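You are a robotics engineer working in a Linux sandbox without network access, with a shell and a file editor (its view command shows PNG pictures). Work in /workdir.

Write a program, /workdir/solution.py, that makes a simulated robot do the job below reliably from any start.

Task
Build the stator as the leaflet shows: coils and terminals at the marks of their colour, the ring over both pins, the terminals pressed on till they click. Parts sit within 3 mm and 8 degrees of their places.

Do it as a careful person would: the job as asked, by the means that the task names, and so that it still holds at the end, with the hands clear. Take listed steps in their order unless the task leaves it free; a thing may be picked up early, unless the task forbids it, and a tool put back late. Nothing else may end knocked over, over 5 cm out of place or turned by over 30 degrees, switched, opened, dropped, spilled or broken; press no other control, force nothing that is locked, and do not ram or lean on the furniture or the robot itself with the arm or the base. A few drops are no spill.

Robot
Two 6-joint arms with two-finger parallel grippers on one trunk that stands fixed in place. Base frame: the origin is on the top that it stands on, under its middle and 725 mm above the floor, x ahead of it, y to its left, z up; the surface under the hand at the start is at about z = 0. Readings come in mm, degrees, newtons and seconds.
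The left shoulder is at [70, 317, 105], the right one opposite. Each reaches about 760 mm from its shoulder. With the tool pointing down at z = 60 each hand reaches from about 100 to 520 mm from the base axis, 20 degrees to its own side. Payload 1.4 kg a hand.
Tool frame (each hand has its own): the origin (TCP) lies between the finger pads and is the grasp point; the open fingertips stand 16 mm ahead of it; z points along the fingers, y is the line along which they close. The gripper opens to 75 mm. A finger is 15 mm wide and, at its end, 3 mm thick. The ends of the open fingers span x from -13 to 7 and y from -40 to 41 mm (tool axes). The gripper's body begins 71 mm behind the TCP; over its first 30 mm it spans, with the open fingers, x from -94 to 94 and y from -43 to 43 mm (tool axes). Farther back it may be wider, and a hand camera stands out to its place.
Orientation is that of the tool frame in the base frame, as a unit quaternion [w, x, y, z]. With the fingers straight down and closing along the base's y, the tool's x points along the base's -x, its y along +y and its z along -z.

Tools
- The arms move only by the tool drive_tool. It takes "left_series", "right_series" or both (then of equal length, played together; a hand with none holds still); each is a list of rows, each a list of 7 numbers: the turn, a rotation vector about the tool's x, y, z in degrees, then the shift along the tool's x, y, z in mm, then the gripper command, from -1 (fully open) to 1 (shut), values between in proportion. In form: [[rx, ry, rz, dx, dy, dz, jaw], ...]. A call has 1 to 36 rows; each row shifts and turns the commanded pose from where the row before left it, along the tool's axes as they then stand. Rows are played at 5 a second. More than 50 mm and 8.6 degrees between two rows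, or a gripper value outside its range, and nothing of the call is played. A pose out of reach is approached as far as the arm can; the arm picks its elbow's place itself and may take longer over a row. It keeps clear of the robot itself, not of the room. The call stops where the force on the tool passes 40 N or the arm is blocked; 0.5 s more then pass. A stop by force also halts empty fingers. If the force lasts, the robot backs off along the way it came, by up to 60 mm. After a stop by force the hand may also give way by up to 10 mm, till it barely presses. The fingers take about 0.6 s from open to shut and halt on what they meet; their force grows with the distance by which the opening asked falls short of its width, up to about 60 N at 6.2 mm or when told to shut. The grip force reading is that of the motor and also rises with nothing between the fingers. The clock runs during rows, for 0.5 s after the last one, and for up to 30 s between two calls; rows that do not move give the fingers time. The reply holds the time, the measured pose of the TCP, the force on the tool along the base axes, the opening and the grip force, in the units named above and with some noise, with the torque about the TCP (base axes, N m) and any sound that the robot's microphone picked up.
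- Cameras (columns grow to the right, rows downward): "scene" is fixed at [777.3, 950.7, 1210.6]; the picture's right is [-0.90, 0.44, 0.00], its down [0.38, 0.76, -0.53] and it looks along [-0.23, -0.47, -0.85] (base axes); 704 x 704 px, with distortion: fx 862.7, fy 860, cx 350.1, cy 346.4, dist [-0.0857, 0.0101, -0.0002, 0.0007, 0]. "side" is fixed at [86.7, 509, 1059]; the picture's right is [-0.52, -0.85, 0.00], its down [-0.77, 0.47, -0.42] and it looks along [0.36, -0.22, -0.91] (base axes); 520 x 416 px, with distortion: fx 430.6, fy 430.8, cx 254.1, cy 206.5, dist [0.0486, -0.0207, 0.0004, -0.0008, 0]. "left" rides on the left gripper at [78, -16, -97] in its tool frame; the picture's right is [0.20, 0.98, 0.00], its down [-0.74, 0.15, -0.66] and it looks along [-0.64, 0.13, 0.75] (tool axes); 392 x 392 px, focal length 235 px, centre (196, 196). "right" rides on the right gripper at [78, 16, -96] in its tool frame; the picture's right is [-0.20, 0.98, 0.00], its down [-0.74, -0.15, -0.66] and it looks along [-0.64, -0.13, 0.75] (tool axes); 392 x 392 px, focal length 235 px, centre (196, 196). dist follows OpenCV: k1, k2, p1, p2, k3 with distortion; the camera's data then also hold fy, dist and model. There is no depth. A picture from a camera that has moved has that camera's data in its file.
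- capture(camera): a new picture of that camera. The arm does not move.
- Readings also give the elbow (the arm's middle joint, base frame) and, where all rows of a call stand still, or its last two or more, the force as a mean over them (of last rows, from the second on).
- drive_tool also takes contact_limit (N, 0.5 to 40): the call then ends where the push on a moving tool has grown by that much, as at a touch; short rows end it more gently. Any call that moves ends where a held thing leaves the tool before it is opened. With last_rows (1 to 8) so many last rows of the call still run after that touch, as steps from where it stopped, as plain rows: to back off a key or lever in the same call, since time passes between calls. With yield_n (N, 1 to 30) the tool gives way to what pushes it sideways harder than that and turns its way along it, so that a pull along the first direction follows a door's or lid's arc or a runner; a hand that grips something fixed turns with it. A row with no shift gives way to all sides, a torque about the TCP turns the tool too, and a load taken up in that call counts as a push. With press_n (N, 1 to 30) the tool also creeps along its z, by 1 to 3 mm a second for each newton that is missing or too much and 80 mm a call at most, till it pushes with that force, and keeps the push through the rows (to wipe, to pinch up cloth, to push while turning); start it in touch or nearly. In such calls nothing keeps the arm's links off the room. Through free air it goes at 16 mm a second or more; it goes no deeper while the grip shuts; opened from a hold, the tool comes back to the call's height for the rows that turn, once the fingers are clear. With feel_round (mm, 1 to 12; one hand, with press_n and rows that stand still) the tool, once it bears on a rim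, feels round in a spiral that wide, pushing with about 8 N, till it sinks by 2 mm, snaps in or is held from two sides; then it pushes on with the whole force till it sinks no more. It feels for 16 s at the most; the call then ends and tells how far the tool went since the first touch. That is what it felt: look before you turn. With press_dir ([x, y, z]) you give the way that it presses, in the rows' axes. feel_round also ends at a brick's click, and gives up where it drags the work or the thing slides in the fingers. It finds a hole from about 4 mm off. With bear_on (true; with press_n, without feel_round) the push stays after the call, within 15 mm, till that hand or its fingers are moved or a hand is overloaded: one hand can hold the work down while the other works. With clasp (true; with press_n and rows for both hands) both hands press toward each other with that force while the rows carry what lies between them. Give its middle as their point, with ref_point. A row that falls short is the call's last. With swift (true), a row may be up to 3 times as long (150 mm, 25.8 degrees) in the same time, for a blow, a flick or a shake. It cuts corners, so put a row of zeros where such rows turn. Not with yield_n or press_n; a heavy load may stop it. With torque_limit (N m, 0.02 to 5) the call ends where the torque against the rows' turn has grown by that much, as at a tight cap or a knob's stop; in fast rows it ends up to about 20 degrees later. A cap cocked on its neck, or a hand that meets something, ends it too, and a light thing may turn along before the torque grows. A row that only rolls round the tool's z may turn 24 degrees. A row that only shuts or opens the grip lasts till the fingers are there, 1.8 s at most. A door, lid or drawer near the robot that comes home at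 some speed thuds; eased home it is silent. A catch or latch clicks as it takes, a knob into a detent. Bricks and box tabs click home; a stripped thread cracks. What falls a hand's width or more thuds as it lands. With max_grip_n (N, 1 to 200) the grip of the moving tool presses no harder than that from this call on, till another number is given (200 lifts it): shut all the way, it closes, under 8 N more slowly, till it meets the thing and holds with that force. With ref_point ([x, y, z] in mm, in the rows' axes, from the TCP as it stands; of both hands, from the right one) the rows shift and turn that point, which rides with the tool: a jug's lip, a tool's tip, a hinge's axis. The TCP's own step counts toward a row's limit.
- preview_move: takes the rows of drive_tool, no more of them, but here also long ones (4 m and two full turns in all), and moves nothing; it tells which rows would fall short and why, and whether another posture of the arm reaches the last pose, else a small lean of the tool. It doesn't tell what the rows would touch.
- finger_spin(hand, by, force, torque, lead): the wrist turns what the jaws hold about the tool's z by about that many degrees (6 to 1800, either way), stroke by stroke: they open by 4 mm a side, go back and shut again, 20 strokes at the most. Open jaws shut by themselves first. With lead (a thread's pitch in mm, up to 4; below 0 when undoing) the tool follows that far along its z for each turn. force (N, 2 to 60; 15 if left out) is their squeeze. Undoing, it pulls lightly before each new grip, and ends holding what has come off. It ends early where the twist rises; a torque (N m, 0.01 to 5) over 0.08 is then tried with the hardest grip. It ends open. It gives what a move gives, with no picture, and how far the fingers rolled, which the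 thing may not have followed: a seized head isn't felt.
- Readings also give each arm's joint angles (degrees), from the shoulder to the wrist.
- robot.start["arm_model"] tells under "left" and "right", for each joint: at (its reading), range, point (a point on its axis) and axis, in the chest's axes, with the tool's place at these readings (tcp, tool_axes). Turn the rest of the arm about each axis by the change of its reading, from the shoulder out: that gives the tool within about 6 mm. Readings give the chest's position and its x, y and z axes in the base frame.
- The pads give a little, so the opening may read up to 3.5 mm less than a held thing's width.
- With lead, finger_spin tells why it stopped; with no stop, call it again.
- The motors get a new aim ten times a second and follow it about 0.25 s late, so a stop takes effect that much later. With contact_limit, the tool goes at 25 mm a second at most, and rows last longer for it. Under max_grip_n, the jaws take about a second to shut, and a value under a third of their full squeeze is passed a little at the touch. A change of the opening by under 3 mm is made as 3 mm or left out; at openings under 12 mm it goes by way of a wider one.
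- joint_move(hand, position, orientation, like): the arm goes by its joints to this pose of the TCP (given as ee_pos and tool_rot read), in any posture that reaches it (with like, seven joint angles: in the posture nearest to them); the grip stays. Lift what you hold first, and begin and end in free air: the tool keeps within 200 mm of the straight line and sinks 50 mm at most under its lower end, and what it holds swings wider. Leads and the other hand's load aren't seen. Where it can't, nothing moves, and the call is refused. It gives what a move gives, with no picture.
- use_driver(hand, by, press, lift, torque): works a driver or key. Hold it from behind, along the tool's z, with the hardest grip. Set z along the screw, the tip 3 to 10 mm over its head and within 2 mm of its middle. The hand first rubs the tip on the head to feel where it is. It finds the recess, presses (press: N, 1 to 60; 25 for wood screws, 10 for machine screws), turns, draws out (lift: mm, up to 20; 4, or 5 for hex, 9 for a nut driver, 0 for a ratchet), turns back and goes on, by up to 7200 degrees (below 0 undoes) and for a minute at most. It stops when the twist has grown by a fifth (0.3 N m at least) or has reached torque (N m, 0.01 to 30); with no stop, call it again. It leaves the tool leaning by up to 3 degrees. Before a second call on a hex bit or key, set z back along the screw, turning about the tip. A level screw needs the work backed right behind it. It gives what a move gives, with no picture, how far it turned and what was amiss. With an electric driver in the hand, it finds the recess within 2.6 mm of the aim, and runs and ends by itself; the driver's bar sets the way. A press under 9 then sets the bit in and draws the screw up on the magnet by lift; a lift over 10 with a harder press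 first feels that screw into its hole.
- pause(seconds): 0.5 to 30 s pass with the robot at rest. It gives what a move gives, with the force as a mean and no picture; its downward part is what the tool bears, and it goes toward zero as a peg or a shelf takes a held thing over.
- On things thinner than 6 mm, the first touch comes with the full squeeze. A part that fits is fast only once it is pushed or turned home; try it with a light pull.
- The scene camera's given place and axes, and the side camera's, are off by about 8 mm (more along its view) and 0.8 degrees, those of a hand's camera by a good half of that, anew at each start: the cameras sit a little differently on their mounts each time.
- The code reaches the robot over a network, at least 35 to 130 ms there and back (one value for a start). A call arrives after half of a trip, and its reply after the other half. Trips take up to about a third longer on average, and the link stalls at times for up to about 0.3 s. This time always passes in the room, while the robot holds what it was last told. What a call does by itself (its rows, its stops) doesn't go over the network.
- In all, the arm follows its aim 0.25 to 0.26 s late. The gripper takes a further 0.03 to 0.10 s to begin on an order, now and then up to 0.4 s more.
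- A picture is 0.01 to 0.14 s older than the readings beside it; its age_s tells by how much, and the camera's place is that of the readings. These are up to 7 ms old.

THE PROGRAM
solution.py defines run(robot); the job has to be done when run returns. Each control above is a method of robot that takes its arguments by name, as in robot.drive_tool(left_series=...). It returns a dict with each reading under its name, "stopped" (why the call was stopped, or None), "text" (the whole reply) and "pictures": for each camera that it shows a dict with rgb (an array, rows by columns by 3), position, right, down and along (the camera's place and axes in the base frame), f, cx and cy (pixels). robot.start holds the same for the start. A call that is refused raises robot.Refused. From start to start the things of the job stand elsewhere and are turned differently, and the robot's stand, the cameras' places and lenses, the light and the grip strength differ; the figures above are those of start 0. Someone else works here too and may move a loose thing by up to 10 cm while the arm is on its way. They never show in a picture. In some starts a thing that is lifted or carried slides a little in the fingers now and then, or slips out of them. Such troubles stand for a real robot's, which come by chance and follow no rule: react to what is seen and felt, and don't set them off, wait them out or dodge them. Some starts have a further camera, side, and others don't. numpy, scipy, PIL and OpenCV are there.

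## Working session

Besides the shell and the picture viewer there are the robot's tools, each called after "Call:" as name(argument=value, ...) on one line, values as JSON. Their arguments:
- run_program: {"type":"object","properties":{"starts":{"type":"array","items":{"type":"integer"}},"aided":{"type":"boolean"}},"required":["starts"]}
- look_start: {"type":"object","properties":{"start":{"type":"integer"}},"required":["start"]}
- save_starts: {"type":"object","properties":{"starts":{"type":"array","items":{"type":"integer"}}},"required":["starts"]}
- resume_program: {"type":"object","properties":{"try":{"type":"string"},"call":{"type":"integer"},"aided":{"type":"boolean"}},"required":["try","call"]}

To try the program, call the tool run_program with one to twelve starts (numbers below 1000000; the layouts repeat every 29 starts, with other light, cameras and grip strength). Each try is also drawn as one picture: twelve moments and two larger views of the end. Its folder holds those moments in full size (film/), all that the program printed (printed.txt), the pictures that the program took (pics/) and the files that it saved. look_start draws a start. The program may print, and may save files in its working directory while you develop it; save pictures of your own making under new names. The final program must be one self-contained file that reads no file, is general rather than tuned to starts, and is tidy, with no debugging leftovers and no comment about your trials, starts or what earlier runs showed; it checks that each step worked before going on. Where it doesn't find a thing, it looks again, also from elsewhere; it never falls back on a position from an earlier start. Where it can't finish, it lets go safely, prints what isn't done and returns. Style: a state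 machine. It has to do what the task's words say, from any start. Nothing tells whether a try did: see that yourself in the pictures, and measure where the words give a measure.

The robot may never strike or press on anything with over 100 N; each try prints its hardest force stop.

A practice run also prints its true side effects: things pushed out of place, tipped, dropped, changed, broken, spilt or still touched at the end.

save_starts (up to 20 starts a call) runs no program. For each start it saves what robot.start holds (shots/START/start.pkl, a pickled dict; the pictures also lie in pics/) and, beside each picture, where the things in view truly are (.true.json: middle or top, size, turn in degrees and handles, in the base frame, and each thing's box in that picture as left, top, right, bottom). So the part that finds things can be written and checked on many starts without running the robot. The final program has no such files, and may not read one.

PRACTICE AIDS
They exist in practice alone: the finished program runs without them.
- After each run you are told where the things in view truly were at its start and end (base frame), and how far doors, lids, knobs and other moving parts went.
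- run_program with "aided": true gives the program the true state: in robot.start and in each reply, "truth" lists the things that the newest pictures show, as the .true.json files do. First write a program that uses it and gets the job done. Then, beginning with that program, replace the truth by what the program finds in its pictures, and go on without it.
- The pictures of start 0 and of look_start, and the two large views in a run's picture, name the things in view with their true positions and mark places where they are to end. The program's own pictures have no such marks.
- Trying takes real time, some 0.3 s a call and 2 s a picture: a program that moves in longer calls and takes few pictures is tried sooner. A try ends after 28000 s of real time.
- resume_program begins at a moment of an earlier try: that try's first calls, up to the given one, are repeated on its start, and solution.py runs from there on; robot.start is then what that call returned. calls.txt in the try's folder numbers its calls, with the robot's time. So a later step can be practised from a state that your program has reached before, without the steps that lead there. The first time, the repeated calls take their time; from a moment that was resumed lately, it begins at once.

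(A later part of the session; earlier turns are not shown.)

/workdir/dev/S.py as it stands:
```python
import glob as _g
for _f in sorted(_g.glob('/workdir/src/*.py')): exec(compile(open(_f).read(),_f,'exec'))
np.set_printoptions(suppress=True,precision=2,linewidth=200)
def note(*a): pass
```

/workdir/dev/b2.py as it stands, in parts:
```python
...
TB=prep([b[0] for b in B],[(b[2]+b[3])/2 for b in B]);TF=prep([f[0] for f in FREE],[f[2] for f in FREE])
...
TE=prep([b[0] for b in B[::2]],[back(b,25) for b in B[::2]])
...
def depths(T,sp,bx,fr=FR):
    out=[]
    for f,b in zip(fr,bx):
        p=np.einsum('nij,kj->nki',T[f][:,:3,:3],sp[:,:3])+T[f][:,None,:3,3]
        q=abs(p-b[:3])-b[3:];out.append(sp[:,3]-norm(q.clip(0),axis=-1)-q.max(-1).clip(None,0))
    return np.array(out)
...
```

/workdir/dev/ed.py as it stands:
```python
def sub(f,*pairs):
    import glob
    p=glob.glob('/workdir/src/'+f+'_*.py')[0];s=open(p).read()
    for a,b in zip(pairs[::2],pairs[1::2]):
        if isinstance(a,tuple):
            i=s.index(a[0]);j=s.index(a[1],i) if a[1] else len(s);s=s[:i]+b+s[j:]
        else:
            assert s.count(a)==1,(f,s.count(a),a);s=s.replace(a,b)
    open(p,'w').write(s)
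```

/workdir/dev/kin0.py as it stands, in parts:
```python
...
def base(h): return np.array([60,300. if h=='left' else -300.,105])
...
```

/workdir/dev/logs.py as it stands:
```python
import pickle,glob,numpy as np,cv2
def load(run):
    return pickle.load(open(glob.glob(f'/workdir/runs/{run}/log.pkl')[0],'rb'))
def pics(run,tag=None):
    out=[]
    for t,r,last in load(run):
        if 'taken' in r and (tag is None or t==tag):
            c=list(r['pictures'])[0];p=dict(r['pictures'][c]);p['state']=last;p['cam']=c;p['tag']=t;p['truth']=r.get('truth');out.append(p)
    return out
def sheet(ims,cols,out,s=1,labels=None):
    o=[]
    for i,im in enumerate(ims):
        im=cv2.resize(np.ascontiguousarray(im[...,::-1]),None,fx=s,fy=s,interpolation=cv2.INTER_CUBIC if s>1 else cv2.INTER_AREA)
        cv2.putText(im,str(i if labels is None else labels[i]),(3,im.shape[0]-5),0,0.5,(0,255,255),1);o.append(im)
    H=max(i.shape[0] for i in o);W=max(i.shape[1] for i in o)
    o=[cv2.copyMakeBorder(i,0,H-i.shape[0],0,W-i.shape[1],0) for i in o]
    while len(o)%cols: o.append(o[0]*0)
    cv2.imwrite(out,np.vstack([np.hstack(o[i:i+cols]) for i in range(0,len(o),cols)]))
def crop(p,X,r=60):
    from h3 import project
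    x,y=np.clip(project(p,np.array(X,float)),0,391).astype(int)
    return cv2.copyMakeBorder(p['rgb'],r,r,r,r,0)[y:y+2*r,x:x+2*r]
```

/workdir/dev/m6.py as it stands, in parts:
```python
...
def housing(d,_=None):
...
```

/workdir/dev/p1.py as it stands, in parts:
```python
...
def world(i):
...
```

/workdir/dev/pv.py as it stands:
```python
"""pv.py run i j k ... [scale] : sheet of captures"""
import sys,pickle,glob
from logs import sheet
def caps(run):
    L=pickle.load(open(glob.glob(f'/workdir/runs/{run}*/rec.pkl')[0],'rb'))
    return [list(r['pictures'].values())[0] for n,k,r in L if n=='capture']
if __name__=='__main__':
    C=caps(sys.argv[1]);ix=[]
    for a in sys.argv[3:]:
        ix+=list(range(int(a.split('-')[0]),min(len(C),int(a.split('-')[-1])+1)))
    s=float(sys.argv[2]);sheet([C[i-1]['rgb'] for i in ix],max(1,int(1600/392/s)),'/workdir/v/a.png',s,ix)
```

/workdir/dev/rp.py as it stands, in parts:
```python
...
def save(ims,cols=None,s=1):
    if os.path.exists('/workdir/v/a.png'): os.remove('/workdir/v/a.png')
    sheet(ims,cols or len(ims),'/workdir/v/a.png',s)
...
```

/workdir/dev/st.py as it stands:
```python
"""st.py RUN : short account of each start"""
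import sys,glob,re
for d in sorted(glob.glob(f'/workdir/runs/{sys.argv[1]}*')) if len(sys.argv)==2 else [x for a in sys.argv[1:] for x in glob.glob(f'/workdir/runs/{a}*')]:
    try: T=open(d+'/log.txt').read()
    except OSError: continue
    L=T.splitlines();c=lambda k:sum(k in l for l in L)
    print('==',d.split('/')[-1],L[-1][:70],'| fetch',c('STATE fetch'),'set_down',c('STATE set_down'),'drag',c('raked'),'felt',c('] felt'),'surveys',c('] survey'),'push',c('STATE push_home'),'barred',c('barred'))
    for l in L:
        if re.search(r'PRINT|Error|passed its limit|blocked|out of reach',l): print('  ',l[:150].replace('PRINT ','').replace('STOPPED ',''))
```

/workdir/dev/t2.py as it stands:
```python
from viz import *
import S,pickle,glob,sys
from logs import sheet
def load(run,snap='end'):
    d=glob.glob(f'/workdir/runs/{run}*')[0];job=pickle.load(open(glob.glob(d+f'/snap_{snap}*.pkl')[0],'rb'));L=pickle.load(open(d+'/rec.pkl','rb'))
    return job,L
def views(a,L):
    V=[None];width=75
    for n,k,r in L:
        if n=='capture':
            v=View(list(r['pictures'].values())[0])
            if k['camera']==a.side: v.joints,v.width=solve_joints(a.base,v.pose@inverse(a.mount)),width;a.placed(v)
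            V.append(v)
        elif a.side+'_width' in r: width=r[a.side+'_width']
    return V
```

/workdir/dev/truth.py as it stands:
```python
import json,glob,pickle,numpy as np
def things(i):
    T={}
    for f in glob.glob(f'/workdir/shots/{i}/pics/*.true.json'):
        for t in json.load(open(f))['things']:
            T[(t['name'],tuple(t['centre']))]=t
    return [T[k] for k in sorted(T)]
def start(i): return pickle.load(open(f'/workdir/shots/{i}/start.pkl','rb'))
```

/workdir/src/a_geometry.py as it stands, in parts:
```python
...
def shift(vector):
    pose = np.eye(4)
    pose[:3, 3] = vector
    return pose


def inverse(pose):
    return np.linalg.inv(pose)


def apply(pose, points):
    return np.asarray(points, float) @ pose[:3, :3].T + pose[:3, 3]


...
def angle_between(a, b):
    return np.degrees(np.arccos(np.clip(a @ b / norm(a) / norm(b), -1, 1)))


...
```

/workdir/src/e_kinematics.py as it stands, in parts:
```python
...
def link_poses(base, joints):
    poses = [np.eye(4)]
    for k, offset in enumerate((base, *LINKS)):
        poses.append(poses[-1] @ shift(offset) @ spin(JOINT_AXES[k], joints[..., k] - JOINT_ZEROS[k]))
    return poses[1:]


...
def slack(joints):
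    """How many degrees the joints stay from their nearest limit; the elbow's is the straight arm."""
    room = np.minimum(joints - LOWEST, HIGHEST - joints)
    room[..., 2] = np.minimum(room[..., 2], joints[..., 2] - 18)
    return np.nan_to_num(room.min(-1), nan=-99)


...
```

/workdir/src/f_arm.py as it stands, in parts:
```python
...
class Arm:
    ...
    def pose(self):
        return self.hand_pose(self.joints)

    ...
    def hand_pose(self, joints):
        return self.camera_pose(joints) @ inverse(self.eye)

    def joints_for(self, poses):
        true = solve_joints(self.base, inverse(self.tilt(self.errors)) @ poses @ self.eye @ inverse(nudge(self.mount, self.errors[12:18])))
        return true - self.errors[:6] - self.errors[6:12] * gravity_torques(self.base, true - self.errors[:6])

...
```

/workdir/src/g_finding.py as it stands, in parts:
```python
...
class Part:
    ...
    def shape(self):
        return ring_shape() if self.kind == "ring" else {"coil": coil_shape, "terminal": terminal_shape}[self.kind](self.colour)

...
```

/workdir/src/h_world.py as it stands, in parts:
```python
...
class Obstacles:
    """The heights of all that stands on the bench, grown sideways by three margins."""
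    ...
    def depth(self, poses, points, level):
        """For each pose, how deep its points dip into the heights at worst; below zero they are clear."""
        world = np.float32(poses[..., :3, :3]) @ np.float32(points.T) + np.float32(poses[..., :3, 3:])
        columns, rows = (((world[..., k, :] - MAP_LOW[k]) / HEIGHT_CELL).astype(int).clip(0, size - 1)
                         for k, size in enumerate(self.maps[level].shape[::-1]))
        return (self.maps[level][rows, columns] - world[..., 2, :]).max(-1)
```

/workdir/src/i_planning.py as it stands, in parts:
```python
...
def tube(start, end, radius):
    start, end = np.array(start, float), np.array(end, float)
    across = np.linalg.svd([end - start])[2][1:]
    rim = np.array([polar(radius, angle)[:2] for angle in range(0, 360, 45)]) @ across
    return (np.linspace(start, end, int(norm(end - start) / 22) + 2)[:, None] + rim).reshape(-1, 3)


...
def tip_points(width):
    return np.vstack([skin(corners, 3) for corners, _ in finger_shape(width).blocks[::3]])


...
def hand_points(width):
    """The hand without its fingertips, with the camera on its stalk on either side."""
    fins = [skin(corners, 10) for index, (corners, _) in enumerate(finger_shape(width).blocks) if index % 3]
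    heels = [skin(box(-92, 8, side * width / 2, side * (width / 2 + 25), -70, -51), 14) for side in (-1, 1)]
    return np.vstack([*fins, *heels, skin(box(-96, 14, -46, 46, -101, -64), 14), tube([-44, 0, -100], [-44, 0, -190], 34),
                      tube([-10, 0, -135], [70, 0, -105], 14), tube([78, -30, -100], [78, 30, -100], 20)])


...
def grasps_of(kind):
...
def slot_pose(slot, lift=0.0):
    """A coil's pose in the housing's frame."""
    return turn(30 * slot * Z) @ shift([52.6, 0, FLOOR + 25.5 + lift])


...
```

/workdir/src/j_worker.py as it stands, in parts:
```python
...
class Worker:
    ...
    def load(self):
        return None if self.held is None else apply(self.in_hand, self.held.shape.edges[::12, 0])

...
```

```bash
cd /workdir; cat dev/b1.py dev/b2.py; python3 dev/st.py 025 | cut -c1-250 | head -80
```

```text
from viz import *
import pickle,glob,collections
from logs import sheet
D=[x for f in glob.glob('/workdir/runs/026*/bar.pkl') for x in pickle.load(open(f,'rb'))]
C=collections.Counter();B=[];FREE=[]
for side,aims,jaw,t in D:
    m=re.search(r'fall short: row (\d+)[^(]*\(row \d+: ([^;]*);',t)
    C[(m[2] if m else t[:40]),(int(m[1])>5 if m else None)]+=1
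    s=1 if side=='left' else -1
    if m and 'body' in m[2] or m and 'itself' in m[2]:
        k=int(m[1])
        if k>5: B.append((s,jaw,aims[k-1],aims[k]))
    elif not m and 'REF' not in t: FREE.append((s,jaw,aims[-1]))
if __name__=='__main__':
    print(C)
    base=np.array([0,0,105.]);J=np.array([(b[2]+b[3])/2 for b in B]);P=tool_pose(base,J);S_=np.array([b[0] for b in B]);jaw=np.array([b[1] for b in B])
    r=norm(P[:,:2,3],axis=1);z=P[:,2,3];lean=180-J[:,1:4].sum(1);print(len(B))
    im=np.full((800,1600,3),255,np.uint8)
    def plot(x,y,c,ox,oy,xr,yr,cr):
        col=cv2.applyColorMap(np.uint8(255*ramp(c,*cr))[None],cv2.COLORMAP_TURBO)[0]
        for a,b,k in zip(x,y,col): cv2.circle(im,(int(ox+780*ramp(a,*xr)),int(oy+390-380*ramp(b,*yr))),3,k[::-1].tolist(),-1)
        cv2.rectangle(im,(ox,oy),(ox+799,oy+399),(0,0,0))
    plot(J[:,0],r,z,0,0,(-150,150),(0,200),(0,200))
    k=(abs(lean)<10)&(abs(J[:,4])<12)
    plot(J[k,5]*S_[k],r[k],z[k],800,0,(-120,120),(0,200),(0,200))
    plot(z[k],r[k],abs(J[k,5]),0,400,(0,200),(0,200),(0,120))
    plot(lean,r,jaw,800,400,(-50,50),(0,200),(-1,1))
    cv2.imwrite('/workdir/v/a.png',im[...,::-1])
from b1 import *
base=np.array([0,0,105.])
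def prep(s,J):
    J=np.array(J)*np.where(np.array(s)[:,None]>0,1,[-1,1,1,1,-1,-1]);L=link_poses(base,J);H=L[-1]@TOOL
    return np.array([H,inverse(L[0])@H,inverse(L[1])@H,inverse(L[2])@H])
TB=prep([b[0] for b in B],[(b[2]+b[3])/2 for b in B]);TF=prep([f[0] for f in FREE],[f[2] for f in FREE])
def back(b,mm):
    P=tool_pose(base,(b[2]+b[3])/2);d=tool_pose(base,b[2])[:3,3]-tool_pose(base,b[3])[:3,3];return np.nan_to_num(solve_joints(base,shift(mm*d/norm(d))@P))
TE=prep([b[0] for b in B[::2]],[back(b,25) for b in B[::2]])
S_=np.array([b[0] for b in B]);jaw=np.array([b[1] for b in B])
FR=[0,0,1,2]
BOX0=np.array([[0,0,0,36,100,20],[0,0,30,36,36,30],[15,0,-10,35,35,45],[0,0,130,25,30,150]],float)
def depths(T,sp,bx,fr=FR):
    out=[]
    for f,b in zip(fr,bx):
        p=np.einsum('nij,kj->nki',T[f][:,:3,:3],sp[:,:3])+T[f][:,None,:3,3]
        q=abs(p-b[:3])-b[3:];out.append(sp[:,3]-norm(q.clip(0),axis=-1)-q.max(-1).clip(None,0))
    return np.array(out)
def fit(sp,bx,it=40):
    n=len(sp);x0=np.r_[sp.ravel(),bx.ravel()]
    def f(x):
        sp,bx=x[:4*n].reshape(-1,4),x[4*n:].reshape(-1,6)
        return np.r_[depths(TB,sp,bx).max((0,2)),depths(TF,sp,bx).max((0,2)).clip(0),(depths(TE,sp,bx).max((0,2))+10).clip(0),(x-x0)/12]
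    r=least_squares(f,x0,loss='soft_l1',f_scale=3,max_nfev=it);x=r.x
    return x[:4*n].reshape(-1,4),x[4*n:].reshape(-1,6),r.fun[:TB.shape[1]],r.cost
if __name__=='__main__':
    sp=np.array([[78,-16,-97,30],[45,-8,-115,20],[0,35,-80,25],[0,-35,-80,25],[-80,35,-80,25],[-80,-35,-80,25],[0,38,0,15],[0,-38,0,15],[-44,0,-150,45],[-10,50,-55,20],[-10,-50,-55,20]],float);bx=BOX0
    for k in range(3):
        sp,bx,res,c=fit(sp,bx,25);print(c,np.percentile(res,[1,5,25,50,75,95,99]),flush=True)
    d=depths(TB,sp,bx);w=d.transpose(1,0,2).reshape(len(res),-1).argmax(1);cnt=np.bincount(w,minlength=d.shape[0]*d.shape[2]).reshape(d.shape[0],-1)
    print(sp.round());print(bx.round());print(cnt);print([res[jaw==j].mean().round(1) for j in np.unique(jaw)],[res[S_==s].std().round(1) for s in(-1,1)])
    pickle.dump((sp,bx,res),open('b2.pkl','wb'))
== 025_start1 [913 1079s p155] end real 728 cpu 174 | fetch 41 set_down 8 drag 10 felt 0 surveys 5 push 0 barred 0
   [160 221s p38] Trouble: the red coil has slipped out.
   [409 508s p80] Trouble: the yellow coil has slipped out.
   [707 870s p129] Trouble: the ring isn't where it was.
   [730 892s p132] Trouble: the ring isn't where it was.
   [753 914s p135] Trouble: the ring isn't where it was.
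   [776 937s p138] Trouble: the ring isn't where it was.
   [798 959s p141] Trouble: the ring isn't where it was.
   [823 987s p144] Trouble: the ring isn't where it was.
   [845 1009s p147] Trouble: the ring isn't where it was.
   [868 1032s p150] Trouble: the ring isn't where it was.
   [891 1054s p153] Trouble: the ring isn't where it was.
   [910 1074s p155] Not done: 1 x ring not in place.
   [910 1074s p155] Not done: 1 x yellow terminal not in place.
   [910 1074s p155] Not done: 1 x red terminal not in place.
   [910 1074s p155] Not done: 1 x blue terminal not in place.
== 025_start21 [495 584s p90] end real 459 cpu 148 | fetch 26 set_down 2 drag 0 felt 0 surveys 14 push 0 barred 66
   [292 394s p64] Trouble: there is no clear way.
   [359 466s p74] Trouble: there is no clear way.
   [368 474s p75] Trouble: there is no clear way.
   [377 478s p76] Trouble: there is no clear way.
   [385 485s p77] Trouble: there is no clear way.
   [393 491s p78] Trouble: there is no clear way.
   [402 500s p79] Trouble: there is no clear way.
   [411 506s p80] Trouble: there is no clear way.
   [417 514s p81] Trouble: there is no clear way.
   [426 524s p82] Trouble: there is no clear way.
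   [435 530s p83] Trouble: there is no clear way.
   [444 540s p84] Trouble: there is no clear way.
   [452 548s p85] Trouble: there is no clear way.
   [461 553s p86] Trouble: there is no clear way.
   [473 563s p88] Trouble: there is no clear way.
   [482 570s p89] Trouble: there is no clear way.
   [491 577s p90] Trouble: there is no clear way.
   [493 582s p90] Not done: 1 x yellow coil not in place.
   [493 582s p90] Not done: 4 x blue coil not in place.
   [493 582s p90] Not done: 1 x ring not in place.
   [493 582s p90] Not done: 1 x yellow terminal not in place.
   [493 582s p90] Not done: 1 x red terminal not in place.
   [493 582s p90] Not done: 1 x blue terminal not in place.
== 025_start5 [743 907s p166] end real 659 cpu 163 | fetch 19 set_down 3 drag 0 felt 0 surveys 14 push 5 barred 4
   [181 274s p47] Trouble: something is under the fingers.
   [191 284s p49] Trouble: the hand was stopped.
   [202 298s p51] Trouble: something is under the fingers.
   [212 309s p53] Trouble: the hand was stopped.
   [741 904s p166] Not done: 1 x ring not in place.
   [741 904s p166] Not done: 1 x yellow terminal not in place.
   [741 904s p166] Not done: 1 x red terminal not in place.
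   [741 904s p166] Not done: 1 x blue terminal not in place.
== 025_start7 [751 925s p143] end real 678 cpu 164 | fetch 35 set_down 6 drag 0 felt 0 surveys 7 push 1 barred 2
   [139 178s p35] Trouble: the hand was stopped.
   [603 743s p116] right hand out of reach, approached as far as the arm can: row 2 (row 2: the arm would meet the robot's body;  [ 0.5 -1.   7.2
   [604 744s p116] right hand out of reach, approached as far as the arm can: row 1 (row 1: the arm would meet the robot's body;  [ 0.6 -0.8  7.8
   [605 745s p116] right hand out of reach, approached as far as the arm can: row 1 (row 1: the arm would meet the robot's body;  [-0.5 -0.8  9.1
   [673 834s p126] right hand out of reach, approached as far as the arm can: row 1 (row 1: the arm would meet the robot's body;  [-4.  -1.8 19.6
   [674 834s p126] right hand out of reach, approached as far as the arm can: row 1 (row 1: the arm would meet the robot's body;  [-3.3 -1.8 19.4
   [687 844s p131] Trouble: there is no way to take the red terminal.
   [692 849s p132] Trouble: there is no way to take the red terminal.
   [697 857s p133] Trouble: there is no way to take the red terminal.
   [702 862s p134] Trouble: there is no way to take the red terminal.
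   [707 868s p135] Trouble: there is no way to take the red terminal.
   [712 877s p136] Trouble: there is no way to take the red terminal.
   [716 879s p137] Trouble: there is no way to take the red terminal.
   [721 885s p138] Trouble: there is no way to take the red terminal.
   [726 894s p139] Trouble: there is no way to take the red terminal.
   [731 900s p140] Trouble: there is no way to take the red terminal.
   [736 905s p141] Trouble: there is no way to take the red terminal.
   [741 913s p142] Trouble: there is no way to take the red terminal.
   [743 916s p142] right hand out of reach, approached as far as the arm can: row 5 (row 5: joint 4 at its end (1 is at the shoul [-0.3 -0.7 -0.4
   [747 918s p143] Trouble: there is no way to take the red terminal.
   [749 922s p143] Not done: 1 x red terminal not in place.
   [749 922s p143] Not done: 1 x blue terminal not in place.
```

```bash
cd /workdir/dev; cat > b3.py <<'E'
from b2 import *
import b2
sp0,bx0,res=pickle.load(open('b2.pkl','rb'))
d=depths(TB,sp0,bx0);w=d.transpose(1,0,2).reshape(len(res),-1).argmax(1);print(np.bincount(w,minlength=d.shape[0]*d.shape[2]).reshape(d.shape[0],-1));print(sp0.round());print(bx0.round())
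sp=np.array([[80,-20,-117,52],[-1,37,-3,47],[0,-40,3,43],[-2,52,-60,49],[-6,-45,-56,56],[-48,0,-62,84]],float)
bx=np.array([[1,-1,11,6,74,31],[4,-3,-2,24,3,9],[-9,-1,135,16,0,145]],float)
fr=[0,1,2]
def f(x,n=len(sp)):
    s,b=x[:4*n].reshape(-1,4),x[4*n:].reshape(-1,6)
    return np.r_[depths(TB,s,b,fr).max((0,2)),depths(TF,s,b,fr).max((0,2)).clip(0),(depths(TE,s,b,fr).max((0,2))+10).clip(0),(x-x0)/12]
x0=np.r_[sp.ravel(),bx.ravel()]
for k in range(2):
    r=least_squares(f,x0,loss='soft_l1',f_scale=3,max_nfev=25);x0=r.x;res=r.fun[:TB.shape[1]];print(r.cost,np.percentile(res,[.5,1,5,25,50,75,95,99]).round(1),flush=True)
n=len(sp);s,b=x0[:4*n].reshape(-1,4),x0[4*n:].reshape(-1,6);print(s.round());print(b.round())
d=depths(TB,s,b,fr);w=d.transpose(1,0,2).reshape(len(res),-1).argmax(1);print(np.bincount(w,minlength=d.shape[0]*d.shape[2]).reshape(d.shape[0],-1))
print(np.percentile(depths(TF,s,b,fr).max((0,2)),[50,90,99,100]))
pickle.dump((s,b,res),open('b3.pkl','wb'))
E
time python3 b3.py
```

```text
[[ 10   4  31   2   5  41 175 127   0  53  57]
 [  1   0   0   0   1   0   3   1   0   2   1]
 [ 80  33  22   5   0  17  43  33   1  89  66]
 [171  17  11   8   0  16  31  10   0  54  30]]
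[[  85.  -20. -117.   51.]
 [  62.  -18. -113.   57.]
 [ -38.   19.  -61.   79.]
 [  17.  -62.  -62.   28.]
 [ -85.   58.  -52.   41.]
 [ -54.  -12.  -62.   87.]
 [  -1.   37.   -3.   47.]
 [  -0.  -40.    3.   43.]
 [ 128.    3. -184.    1.]
 [  -2.   52.  -60.   49.]
 [  -6.  -45.  -56.   56.]]
[[  1.  -1.  11.   6.  74.  31.]
 [-19.  -9.  32.  29.   5.  32.]
 [  4.  -3.  -2.  24.   3.   9.]
 [ -9.  -1. 135.  16.  -0. 145.]]
5474.790718013764 [-9.8 -8.5 -5.8 -2.3 -0.1  2.1  5.6 11.2]
5472.251048261729 [-9.8 -8.5 -5.8 -2.3 -0.1  2.1  5.6 11.2]
[[  78.  -16. -122.   57.]
 [  -1.   37.   -4.   49.]
 [  -0.  -40.    1.   45.]
 [  -3.   51.  -61.   52.]
 [  -6.  -43.  -58.   60.]
 [ -53.   -0.  -66.  101.]]
[[  1.  -1.  11.   4.  73.  31.]
 [  4.  -4.  -2.  24.  -1.   7.]
 [ -8.   5. 146.  17.  -3. 134.]]
[[ 12 176 130  57  61  85]
 [ 74  64  39 129  94  58]
 [222   9   0  18  19   4]]
[-24.7   -3.7    2.34   5.51]
real	0m19.054s
user	0m20.179s
sys	0m0.168s
```

```bash
cd /workdir; ./dev/lg 025_start5 520 745 | head -150
```

```text
[523 655s p106] take blue coil [ 257.  -385.1   25.6] [-0. -0.  1.] -0.58 102.97 0.00 grasp 12 0 0.52 [-2.8 -2.3 -1.1 28.7 -0.6 -1.1]
[527 660s p107] take blue coil [ 257.4 -384.5   25.8] [ 0. -0.  1.] -0.76 48.35 0.00 grasp 12 0 -1.00 [ 0.4  0.6  0.1  0.  -0.1 -0.2]
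[532 670s p107] shut 17.90 49.7 [-0.7  0.   0.9]
[535 672s p108] hold 57.10 [ 0.4 -0.   0.8 -0.  -0.3  0.4] 17.90
[535 672s p108] in hand [ 0.7 -0.   1.4 -0.  -0.3  0.4]
[535 672s p108] STATE insert_coil
[539 676s p109] hold 57.74 [ 0.5 -0.1 -0.8 -0.3 -0.3  0.3] 17.90
[547 686s p110] hold 45.87 [-0.2  0.1  0.6 -0.2  0.5 -0.3] 17.90
[548 688s p110] lined up [-0.4 -0.7 34.2  0.1 -0.1 -0.1]
[550 691s p110] in [-0.7 -1.4  5.5 -0.1 -0.2 -0.3]
[553 694s p110] STATE check_seat
[554 694s p111] MEASURE blue coil [ 0.4  0.2  2.5 -1.5 -1.2 -0.8] [19, 20, 0, 0, 0, 0]
[558 698s p112] take blue coil [241.1 -78.5  29. ] [0. 0. 1.] -44.19 43.63 0.00 grasp 13 None 4.56 [-22.4  16.7   2.   -1.6 -21.5  69.4]
[561 702s p113] take blue coil [242.2 -77.8  30.1] [-0.  0.  1.] -43.88 56.30 0.00 grasp 13 None 3.00 [1.3 0.3 1.1 0.6 0.3 0.3]
[567 711s p113] shut 17.90 49.6 [0.4 1.2 2.1]
[570 712s p114] hold 51.31 [ 0.9 -0.   0.5  0.3  0.1 -0.3] 17.90
[570 712s p114] in hand [ 1.2 -0.  -0.2  0.3  0.1 -0.3]
[570 712s p114] STATE set_down
[574 717s p115] hold 54.49 [-0.1  0.  -0.5 -0.3  1.7 -0.3] 17.90
[578 721s p115] STOPPED row 5 (right hand) [-0.7 -0.6  0.2]
[578 721s p115] set down True [-1.4  1.3  0.8 -0.1  0.3  0. ] [-0.7 -0.6  0.2]
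[583 726s p116] take blue coil [ 258.8 -386.    26.5] [0. 0. 1.] -0.83 72.45 0.00 grasp 12 0 0.66 [ -1.1  -0.    0.9  -0.2  -4.7 179.7]
[587 733s p117] take blue coil [ 259.  -386.6   26. ] [-0. -0.  1.] -1.35 49.28 0.00 grasp 12 0 -1.00 [ 0.3  0.3 -0.4 -1.5  0.2 -0.5]
[593 742s p117] shut 18.00 50. [ 0.  -0.5  0.8]
[596 744s p118] hold 49.29 [ 0.5 -0.1  0.9 -0.4 -0.3 -0.1] 17.90
[596 744s p118] in hand [ 0.7 -0.1  0.6 -0.4 -0.3 -0.1]
[596 744s p118] STATE insert_coil
[600 749s p119] hold 58.37 [ 0.6 -0.  -0.9  0.3 -0.8  0.3] 17.90
[607 759s p120] hold 48.27 [-0.4 -0.1  0.4  0.4 -0.4 -0.4] 17.90
[607 759s p120] lined up [ 0.4 -0.3 34.1 -0.6  0.3  0.5]
[609 761s p120] in [-0.5 -0.9  7.5 -0.6  0.2  0.2]
[612 764s p120] STATE check_seat
[613 764s p121] MEASURE blue coil [ 0.4  0.2  1.  -1.5 -1.4 -0.6] [19, 18, 0, 0, 0, 0]
[613 764s p121] STATE check_coils
[620 774s p123] MEASURE yellow coil [-0.3  0.1  3.4 -1.1 -0.7 -1. ] [69, 72, 72, 24, 0, 0, 70, 74, 75, 0, 0, 0]
[620 774s p123] STATE check_seat
[621 774s p124] MEASURE yellow coil [-0.4  0.   3.4 -1.2 -0.7 -0.9] [72, 73, 74, 0, 0, 0]
[624 778s p125] MEASURE yellow coil [ 0.7  0.4  3.6 -1.9 -1.6  0.2] [81, 82, 73, 0, 0, 0]
[624 778s p125] STATE push_home
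[630 786s p125] pushed [ 0.2 -0.1 -3.5  0.  -0.6 -0.1] 0
[632 788s p125] STATE check_seat
[633 788s p126] MEASURE yellow coil [ 0.2  0.1  1.5 -0.4 -0.3  0.4] [65, 66, 28, 0, 0, 0]
[633 788s p126] STATE check_coils
[640 796s p128] MEASURE yellow coil [-0.  -0.2 -0.5 -0.3  0.6 -0.7] [65, 64, 64, 65, 58, 0, 88, 84, 83, 82, 50, 46]
[640 796s p128] MEASURE yellow coil [-0.2  0.2  1.9 -1.  -0.8 -1.3] [40, 43, 0, 0, 0, 0, 68, 68, 67, 0, 0, 0]
[640 796s p128] MEASURE blue coil [-0.4  0.1  5.  -2.6 -0.7 -1.2] [27, 27, 26, 0, 0, 0, 27, 33, 32, 0, 0, 0]
[640 796s p128] STATE check_seat
[641 796s p129] MEASURE blue coil [-0.3  0.2  4.4 -2.2 -0.7 -1.3] [28, 31, 29, 0, 0, 0]
[644 800s p130] MEASURE blue coil [ 0.   0.  -1.4  0.2  1.1 -0.2] [26, 20, 14, 0, 0, 0]
[644 800s p130] STATE check_coils
[650 807s p132] MEASURE yellow coil [ 0.7  0.   4.8 -0.3 -1.6 -0.3] [77, 86, 82, 78, 59, 13, 69, 70, 68, 65, 48, 0]
[650 807s p132] STATE check_seat
[651 807s p133] MEASURE yellow coil [ 0.5  0.1  5.3 -1.2 -1.  -0.1] [68, 69, 68, 64, 50, 0]
[654 810s p134] MEASURE yellow coil [-0.3  0.1 -0.4 -0.2  0.3 -0.2] [121, 120, 118, 19, 0, 0]
[654 810s p134] STATE check_coils
[660 817s p136] MEASURE yellow coil [ 0.7 -0.   5.4 -0.1 -1.6 -0.6] [73, 73, 72, 0, 0, 0, 87, 90, 88, 85, 81, 14]
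[660 817s p136] STATE check_seat
[661 817s p137] MEASURE yellow coil [ 0.7 -0.1  5.   0.3 -1.7 -0.6] [82, 80, 78, 76, 60, 12]
[664 820s p138] MEASURE yellow coil [-0.1  0.  -0.9 -0.6 -0.  -0.3] [73, 73, 57, 44, 31, 0]
[664 820s p138] STATE check_coils
[670 828s p140] MEASURE yellow coil [-0.   0.1 -0.6 -0.4 -0.3 -0.1] [48, 49, 47, 47, 0, 0, 69, 68, 65, 37, 29, 18]
[670 828s p140] MEASURE yellow coil [ 0.   0.3  3.8 -1.4 -2.1 -1. ] [66, 68, 67, 0, 0, 0, 34, 35, 30, 0, 0, 0]
[670 828s p140] STATE check_seat
[671 828s p141] MEASURE yellow coil [-0.1 -0.   1.1  0.5 -1.5 -1.3] [34, 37, 19, 0, 0, 0]
[671 828s p141] STATE check_coils
[677 836s p143] MEASURE yellow coil [ 0.5 -0.   5.6 -0.7 -1.  -0.6] [81, 82, 79, 74, 17, 12, 66, 68, 68, 52, 0, 0]
[677 836s p143] STATE check_seat
[678 836s p144] MEASURE yellow coil [ 0.1 -0.1  5.6  0.9 -2.2  0.8] [68, 68, 67, 54, 0, 0]
[681 839s p145] MEASURE yellow coil [ 0.4 -0.1  3.2  0.5 -1.2  0.4] [70, 73, 67, 0, 0, 0]
[681 839s p145] STATE push_home
[687 848s p145] pushed [ 0.3 -0.4 -2.9  0.3 -0.6 -0.1] 0
[689 850s p145] STATE check_seat
[690 850s p146] MEASURE yellow coil [ 0.   0.1  1.5  2.1 -0.5  0.8] [49, 46, 20, 0, 0, 0]
[690 850s p146] STATE check_coils
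[697 858s p148] MEASURE yellow coil [ 0.4  0.   5.4 -0.5 -1.2 -0.9] [67, 65, 59, 57, 49, 49, 77, 77, 74, 69, 18, 12]
[697 858s p148] STATE check_seat
[698 858s p149] MEASURE yellow coil [ 0.5  0.   5.2 -0.5 -1.2 -0.9] [79, 77, 75, 72, 16, 11]
[701 861s p150] MEASURE yellow coil [-0.   0.2 -1.1 -1.5 -1.5  0.1] [62, 61, 53, 16, 22, 0]
[701 861s p150] STATE check_coils
[707 869s p152] MEASURE yellow coil [-0.1 -0.2 -1.  -0.3  0.7 -0.3] [70, 71, 71, 0, 0, 0, 92, 84, 82, 79, 77, 13]
[707 869s p152] MEASURE yellow coil [-0.2  0.3  2.  -1.1 -0.9 -0.8] [60, 61, 61, 0, 0, 0, 65, 65, 64, 0, 0, 0]
[707 869s p152] MEASURE blue coil [-0.2  0.1  3.4 -2.2 -0.7 -0.9] [23, 24, 24, 0, 0, 0, 31, 33, 27, 0, 0, 0]
[707 869s p152] STATE check_seat
[708 869s p153] MEASURE blue coil [-0.2  0.1  3.6 -2.2 -0.6 -0.9] [31, 34, 27, 0, 0, 0]
[711 873s p154] MEASURE blue coil [ 0.2  0.3 -0.6 -1.  -0.4  0.1] [35, 28, 29, 0, 12, 0]
[711 873s p154] STATE check_coils
[717 881s p156] MEASURE yellow coil [ 0.5 -0.   5.3 -0.5 -1.1 -0.2] [49, 49, 49, 48, 0, 0, 81, 82, 75, 70, 16, 12]
[717 881s p156] STATE check_seat
[718 881s p157] MEASURE yellow coil [ 0.5  0.   4.9 -0.4 -1.3  0.1] [81, 80, 74, 67, 16, 13]
[721 884s p158] MEASURE yellow coil [-0.3  0.1  0.1  0.   0.3 -0.6] [114, 116, 116, 25, 0, 0]
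[721 884s p158] STATE check_coils
[727 891s p160] MEASURE yellow coil [ 0.7 -0.1  5.  -0.  -1.8 -0.6] [69, 68, 66, 62, 53, 0, 87, 87, 85, 78, 60, 15]
[727 891s p160] STATE check_seat
[728 891s p161] MEASURE yellow coil [ 0.7 -0.1  4.8 -0.1 -1.7 -0.2] [81, 88, 85, 81, 62, 15]
[731 894s p162] MEASURE yellow coil [-0.1 -0.  -1.4 -0.8 -0.2 -0.3] [92, 91, 86, 0, 0, 0]
[731 894s p162] STATE check_coils
[737 901s p164] MEASURE yellow coil [ 0.7 -0.1  5.  -0.1 -1.7 -0.6] [86, 88, 87, 78, 59, 12, 67, 71, 69, 0, 0, 0]
[737 901s p164] STATE check_seat
[738 901s p165] MEASURE yellow coil [-0.4  0.2  4.4 -1.1 -1.2 -1.2] [71, 73, 73, 0, 0, 0]
[741 904s p166] MEASURE yellow coil [-0.2  0.  -0.  -0.2  0.3 -0.5] [118, 118, 115, 44, 0, 0]
[741 904s p166] STATE give_up
[741 904s p166] PRINT Not done: 1 x ring not in place.
[741 904s p166] PRINT Not done: 1 x yellow terminal not in place.
[741 904s p166] PRINT Not done: 1 x red terminal not in place.
[741 904s p166] PRINT Not done: 1 x blue terminal not in place.
[741 904s p166] STATE finish
[743 907s p166] end real 659 cpu 163
```

```bash
cd /workdir/dev; cat > x.py <<'E'
from ed import sub
sub('i',
('OWN_BODY = ','def arm_depth'),
'''
# The robot keeps balls about its hand (middle and radius in the left tool's frame) off the cores of its foot, shoulder and upper arm
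# (middle and half size in their own frames).
HAND_BALLS = np.array([[78, -16, -122, 57], [0, 37, -4, 49], [0, -40, 1, 45], [-3, 51, -61, 52], [-6, -43, -58, 60], [-53, 0, -66, 101]])
BODY_CORES = np.array([[[1, -1, -94], [4, 73, 31]], [[4, -4, -2], [24, 0, 7]], [[-8, 5, 146], [17, 0, 134]]])


def self_depth(arm, joints, load=None):
    """How deep the hand and the points of its load dip into the arm's own room; barred postures count as such too."""
    links, mirror = link_poses(arm.base, joints), [1, np.sign(arm.base[1]), 1]
    balls = np.c_[HAND_BALLS[:, :3] * mirror, HAND_BALLS[:, 3]]
    balls = balls if load is None else np.vstack([balls, np.c_[load, np.full(len(load), 40)]])
    depths = [8 - 4 * norm((joints - barred) * [1, 1, 1, 0.5, 0.5, 0.3], axis=-1) for barred in arm.barred]
    for frame, (middle, half) in zip((shift(arm.base), *links), BODY_CORES):
        poses = shift(-middle * mirror) @ inverse(frame) @ links[-1] @ TOOL
        local = balls[:, :3] @ np.swapaxes(poses[..., :3, :3], -1, -2) + poses[..., None, :3, 3]
        depths.append((balls[:, 3] - norm((abs(local) - half).clip(0), axis=-1)).max(-1))
    return np.max(depths, 0)


''',
'self_depth(arm, joints, points[::3]) + 2 * level - 3]','self_depth(arm, joints) + 9 * level - 6]',
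'self_depth(arm, joints, np.vstack([front, rest[::3]])) + 22]','self_depth(arm, joints, load) + 18]',
'''    parts = [apply(links[link], tube(start, end, radius)) for link, start, end, radius in OWN_BODY]
    return parts + [apply(links[link], points) for link, points in LINK_POINTS.items()] + [apply(arm.hand_pose(arm.aim), hand_points(40))]''',
'''    points = {0: tube([0, 0, -105], [10, 0, 0], 48), 1: tube([0, 0, 0], [0, 0, 264], 42), **LINK_POINTS}
    return [apply(links[link], own) for link, own in points.items()] + [apply(arm.hand_pose(arm.aim), hand_points(40))]''')
E
python3 x.py; cat > t4.py <<'E'
from b1 import *
import truth
class R: start=truth.start(0)
A={1:Arm(R,'left'),-1:Arm(R,'right')}
d=np.array([self_depth(A[b[0]],(b[2]+b[3])/2) for b in B]);print(np.percentile(d,[.5,1,5,25,50,75,95,99]))
E
python3 t4.py; time python3 p1.py 2 5 6 7 13 15 17 21 22 26 28
```

```text
[-9.27 -8.36 -5.55 -2.19  0.05  2.24  6.08 11.5 ]
2 0 3 s6 0 s7 3 0 1 s10 1 s9 1 1 1 1 1 | d119,l29,z2 2 | s7 1 | s12 s7 1 | s10 1 5s
5 0 0 2 s7 3 0 0 1 1 1 1 s5 1 s6 1 | 2 | s13 s7 1 | d70,l62,z13 d70,l45,z2 s17 s7 1 | s7 1 4s
6 0 0 1 s7 1 0 1 3 s9 1 1 1 1 s5 1 | 2 | s13 s7 1 | s11 s7 1 | s15 s7 1 4s
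7 0 0 3 4 0 1 1 FAIL(52,-509 r209) 1 1 1 s5 1 | 1 | s8 1 | s11 s7 1 | s8 1 3s
13 0 0 3 s7 3 0 0 1 5 1 1 s16 s10 1 s9 1 | 1 | s7 1 | s12 s7 1 | s11 s7 1 4s
15 0 0 1 s8 1 0 1 1 1 1 1 1 3 | 0 | s7 1 | s7 1 | s11 s7 1 3s
17 0 1 3 s7 3 0 0 1 s16 s10 1 1 1 1 1 | 0 | s11 s7 1 | s7 1 | s11 s7 1 4s
21 0 0 3 3 0 0 s10 1 s6 1 1 1 1 s5 1 | d120,l29,z2 1 | s11 s7 1 | s7 1 | 1 4s
22 0 1 4 6 0 0 1 s6 1 1 1 1 s5 1 | s10 0 | s7 1 | s7 1 | s10 1 4s
26 0 0 3 s7 3 0 1 1 s6 1 1 1 1 s9 1 | s5 0 | s12 s7 1 | s7 1 | s16 s7 1 5s
28 0 0 s8 1 s8 3 0 0 1 s9 1 1 1 s5 1 s9 1 | 3 | s11 s7 1 | d70,l42,z2 s13 s7 1 | s12 s7 1 5s
real	0m48.098s
user	0m44.280s
sys	0m1.408s
```

```bash
cd /workdir/dev; cat > t4.py <<'E'
from p1 import *
for i in (7,15):
    w,a=world(i);print(i,w.housing[:3,3],a.base)
    gr=[g for g in grasps_of('coil')[:26] if abs(angle_between(g.pose[:3,2],-Z))<31]
    print([ (round(float(np.degrees(np.arctan2(g.pose[1,2],-g.pose[2,2])))),int(g.pose[0,1])) for g in gr])
    ob=Obstacles(w)
    for k in range(12):
        P=w.housing@slot_pose(k,4);H=P@np.array([g.pose for g in gr]);J=a.joints_for(H)
        r=norm(P[:2,3]-a.base[:2])
        if r<150:
            print(k,round(r),'self',self_depth(a,J).round().astype(int),'\n      slack',slack(J).round().astype(int),'\n   roll',J[:,5].round(),'\n  tips',ob.depth(H,tip_points(24),0).round())
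E
python3 t4.py; cd ..; ./dev/lg 025_start7 560 700 'settle|lower|STATE fetch|] housing|take'
```

```text
7 [ 218. -306.    0.] [  60. -300.  105.]
[(-30, 1), (-30, -1), (-20, 1), (-20, -1), (-10, 1), (-10, -1), (0, 1), (0, -1), (10, 1), (10, -1), (20, 1), (20, -1), (30, 1), (30, -1)]
1 138 self [ 32  59  19  56   6  43  -6  27 -15  12 -21   0 -26 -10] 
      slack [ 29   6  27 -15  23 -31  19 -39  14 -45  10 -49   5 -52] 
   roll [  21. -103.   17. -133.   14. -149.   12. -157.   10. -163.    9. -167.    7. -170.] 
  tips [-16.  -8. -19. -10. -14. -12. -12. -14. -11. -13. -10. -12.  -8. -11.]
2 114 self [ 10  34   3  33  -6  29 -15  22 -23  14 -21   7 -19   2] 
      slack [ 14   9  17   9  17   9  16   7  13  -6  11 -19   8 -29] 
   roll [  73.  -57.   58.  -72.   46.  -90.   38. -108.   32. -124.   27. -137.   22. -147.] 
  tips [-11.  -8. -12. -10. -13. -11. -14. -12. -12. -14. -10. -19.  -8. -16.]
3 106 self [ 5 -1  5  1  6  3  7  4  8  5  9  6  8  5] 
      slack [-2 10  6 11  9 12 11 12 11 10 11  7 10  2] 
   roll [ 120.  -36.  103.  -44.   86.  -54.   71.  -66.   58.  -80.   48.  -97.   39. -114.] 
  tips [-13.  -9. -15. -11. -16. -14. -17. -17. -14. -16. -11. -15.  -9. -13.]
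4 117 self [ -2 -29   7 -27  16 -25  25 -24  32 -16  35  -7  35   2] 
      slack [-32   7 -23  11 -12  14   3  16   9  18   8  18   8  16] 
   roll [150. -20. 141. -24. 130. -29. 115. -34.  97. -41.  78. -51.  61. -65.] 
  tips [-16.  -8. -19. -10. -14. -12. -12. -14. -11. -13. -10. -12.  -8. -11.]
5 141 self [-13 -37  -3 -34  11 -29  26 -22  41 -13  53  -3  54   6] 
      slack [-55   4 -53   9 -50  15 -46  19 -40  24 -29  28  -2  30] 
   roll [173.  -5. 171.  -6. 168.  -7. 164.  -8. 158. -10. 147. -12. 120. -14.] 
  tips [-11.  -8. -12. -10. -13. -11. -14. -12. -12. -14. -10. -19.  -8. -16.]
15 [ 222. -248.    0.] [  60. -300.  105.]
[(-30, 1), (-30, -1), (-20, 1), (-20, -1), (-10, 1), (-10, -1), (0, 1), (0, -1), (10, 1), (10, -1), (20, 1), (20, -1), (30, 1), (30, -1)]
2 138 self [  2  44  -4  40 -10  30 -16  18 -21   5 -24  -5 -27 -13] 
      slack [ 26  10  25  12  22  -4  19 -17  15 -27  10 -35   6 -41] 
   roll [  42.  -84.   35. -104.   29. -122.   24. -135.   21. -145.   18. -153.   15. -159.] 
  tips [-13.  -7. -13. -10. -16. -12. -10. -10.  -9. -12. -10. -13.  -7. -16.]
3 120 self [  5   4   0   5  -5   4 -11   1 -16  -3 -20  -5 -24  -8] 
      slack [ 10  12  14  12  15  12  15  11  14   8  12  -1   9 -14] 
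   roll [  94.  -51.   78.  -62.   64.  -75.   54.  -89.   45. -104.   38. -119.   31. -132.] 
  tips [-16.  -8. -17. -10. -17. -12. -15. -12. -12. -16. -10. -15.  -8. -13.]
4 120 self [-10 -21  -5 -20  -1 -18   2 -13   4  -7   4  -3   5   2] 
      slack [-15   9  -2  12   8  14  11  15  12  16  12  14  12  10] 
   roll [133. -31. 120. -37. 106. -44.  91. -53.  76. -63.  63. -76.  51. -92.] 
  tips [-16.  -8. -16. -10. -16. -12. -15. -15. -12. -17. -10. -17.  -7. -16.]
5 138 self [-15 -50  -6 -50   6 -49  19 -47  30 -44  37 -35  38 -25] 
      slack [-42   6 -36  10 -29  15 -19  19  -5  22  12  25  11  26] 
   roll [160. -14. 154. -17. 147. -20. 137. -24. 123. -28. 106. -34.  85. -41.] 
  tips [-13.  -8. -15. -10. -16. -12. -15. -15. -12. -16. -10. -21.  -9. -18.]
[566 697s p109] shut 14.00 51.1 [-1.  -0.2  1.7]
[569 699s p110] hold 42.18 [ 0.6 -0.2  0.   0.1  0.  -0.1] 14.00
[569 699s p110] in hand [-0.1 -0.2  1.1  0.1  0.  -0.1]
[569 699s p110] STATE set_down
[573 704s p111] hold 47.26 [ 0.   0.   0.1  0.1 -0.1 -0.1] 14.00
[576 707s p111] set down False [-1.2 -0.   0.6 -0.1 -0.1 -0.1] [ 1.  -0.3  3.7]
[590 727s p113] shut 13.70 50.7 [-0.1  0.9  0.1]
[593 729s p114] hold 44.23 [-0.8 -0.1  0.  -0.1 -0.9  0. ] 13.70
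[593 729s p114] in hand [-0.6 -0.1 -1.5 -0.1 -0.9  0. ]
[593 729s p114] STATE fit_terminal
[597 737s p115] hold 42.28 [ 0.2 -0.1 -0.1 -0.   0.5  0. ] 13.70
[600 740s p116] hold 32.98 [-0.  -0.   0.  -0.1  0.2  0. ] 13.70
[600 740s p116] lined up [-0.   0.2 16.6 -0.1 -0.2 -0.2]
[602 742s p116] in [ 0.2 -0.3 -0.1 -0.2 -0.2  0.2]
[603 743s p116] STOPPED right hand out of reach, approached as far as the arm can: row 2 (row 2: the arm would meet the robot's body;  [ 0.5 -1.   7.2]
[603 743s p116] pressed [ 0.7  0.3 -0.6  0.3  0.4 -0. ] 0
[604 744s p116] STOPPED right hand out of reach, approached as far as the arm can: row 1 (row 1: the arm would meet the robot's body;  [ 0.6 -0.8  7.8]
[604 744s p116] pressed [ 0.7  0.3 -0.9  0.3  0.5 -0. ] 0
[605 745s p116] STOPPED right hand out of reach, approached as far as the arm can: row 1 (row 1: the arm would meet the robot's body;  [-0.5 -0.8  9.1]
[605 745s p116] pressed [ 0.6  0.4 -0.9  0.3  0.5 -0. ] 0
[608 748s p116] STATE check_seat
[609 748s p117] MEASURE yellow terminal [ 0.2  0.3  0.9  0.   0.7 -0.1] [39, 27, 13, 0]
[609 748s p117] STATE push_home
[616 757s p117] pushed [-2.6  0.5 -9.4 -0.2 -1.4 -0. ] 1
[618 758s p117] STATE check_seat
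[619 758s p118] MEASURE yellow terminal [ 0.2  0.2 -0.7  0.   0.7 -0. ] [35, 18, 0, 0]
[632 779s p119] shut 14.00 50.8 [-0.7 -1.2  2.7]
[635 781s p120] hold 53.14 [ 0.1 -0.1  0.1  0.  -0.5 -0.1] 14.00
[635 781s p120] in hand [-0.5 -0.1  1.5  0.  -0.5 -0.1]
[635 781s p120] STATE set_down
[639 786s p121] hold 32.39 [-0.1 -0.   0.   0.  -0.3 -0. ] 14.00
[642 790s p121] STOPPED row 5 (right hand) [ 0.   0.1 -0.5]
[642 790s p121] set down True [ 0.1 -0.3  1.5 -0.3  0.  -0.1] [ 0.   0.1 -0.5]
[657 813s p123] shut 13.70 51.4 [-0.7  0.3  0.9]
[660 815s p124] hold 39.24 [ 0.3 -0.1  0.1 -0.  -0.3  0. ] 13.70
[660 815s p124] in hand [ 0.3 -0.1 -0.1 -0.  -0.3  0. ]
[660 815s p124] STATE fit_terminal
[664 823s p125] hold 23.60 [-2.7 -1.1  4.8  0.2  1.2 -0. ] 13.70
[667 826s p126] hold 25.83 [-0.9  0.3 -0.2  0.1  4.6 -0. ] 13.70
[669 829s p126] lined up [ 0.1 -0.2 14.9 -0.1 -0.3  0.3]
[671 831s p126] STOPPED row 5 (right hand) [ 0.4 -0.9 -0.2]
[671 831s p126] in [ 0.4 -1.1  5.7 -0.   0.1  0.2]
[672 833s p126] pressed [ 1.2 -1.   5.   0.7  1.2 -0.6] 0
[673 834s p126] STOPPED right hand out of reach, approached as far as the arm can: row 1 (row 1: the arm would meet the robot's body;  [-4.  -1.8 19.6]
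[673 834s p126] pressed [ 1.2 -1.1  4.8  0.8  1.4 -0.6] 0
[674 834s p126] STOPPED right hand out of reach, approached as far as the arm can: row 1 (row 1: the arm would meet the robot's body;  [-3.3 -1.8 19.4]
[674 834s p126] pressed [ 1.1 -1.   4.8  0.8  1.5 -0.6] 0
[677 838s p126] STATE check_seat
[678 838s p127] MEASURE red terminal [ 0.   0.  -3.   0.1 -0.1  0. ] [0, 0, 0, 0]
[682 841s p128] MEASURE red terminal [ 0.   0.  -0.1 -0.1  0.1  0. ] [0, 0, 0, 0]
[682 841s p128] STATE search
[682 841s p128] STATE survey
[687 844s p131] survey [ 180. -276.    0.] 20 17
[687 844s p131] STATE recover
[692 849s p132] STATE recover
[697 857s p133] STATE recover
```

```bash
cd /workdir/dev; cat > t4.py <<'E'
from rp import *
from pv import caps
C=caps('025_start7')
ims=[cv2.resize(C[i-1]['rgb'][100:300,100:300],None,None,2.5,2.5,cv2.INTER_CUBIC) for i in (124,125,126,127)]+[cv2.resize(C[i-1]['rgb'],(500,500)) for i in (128,131)]
save(ims,3)
E
python3 t4.py
```

```text
(no output)
```

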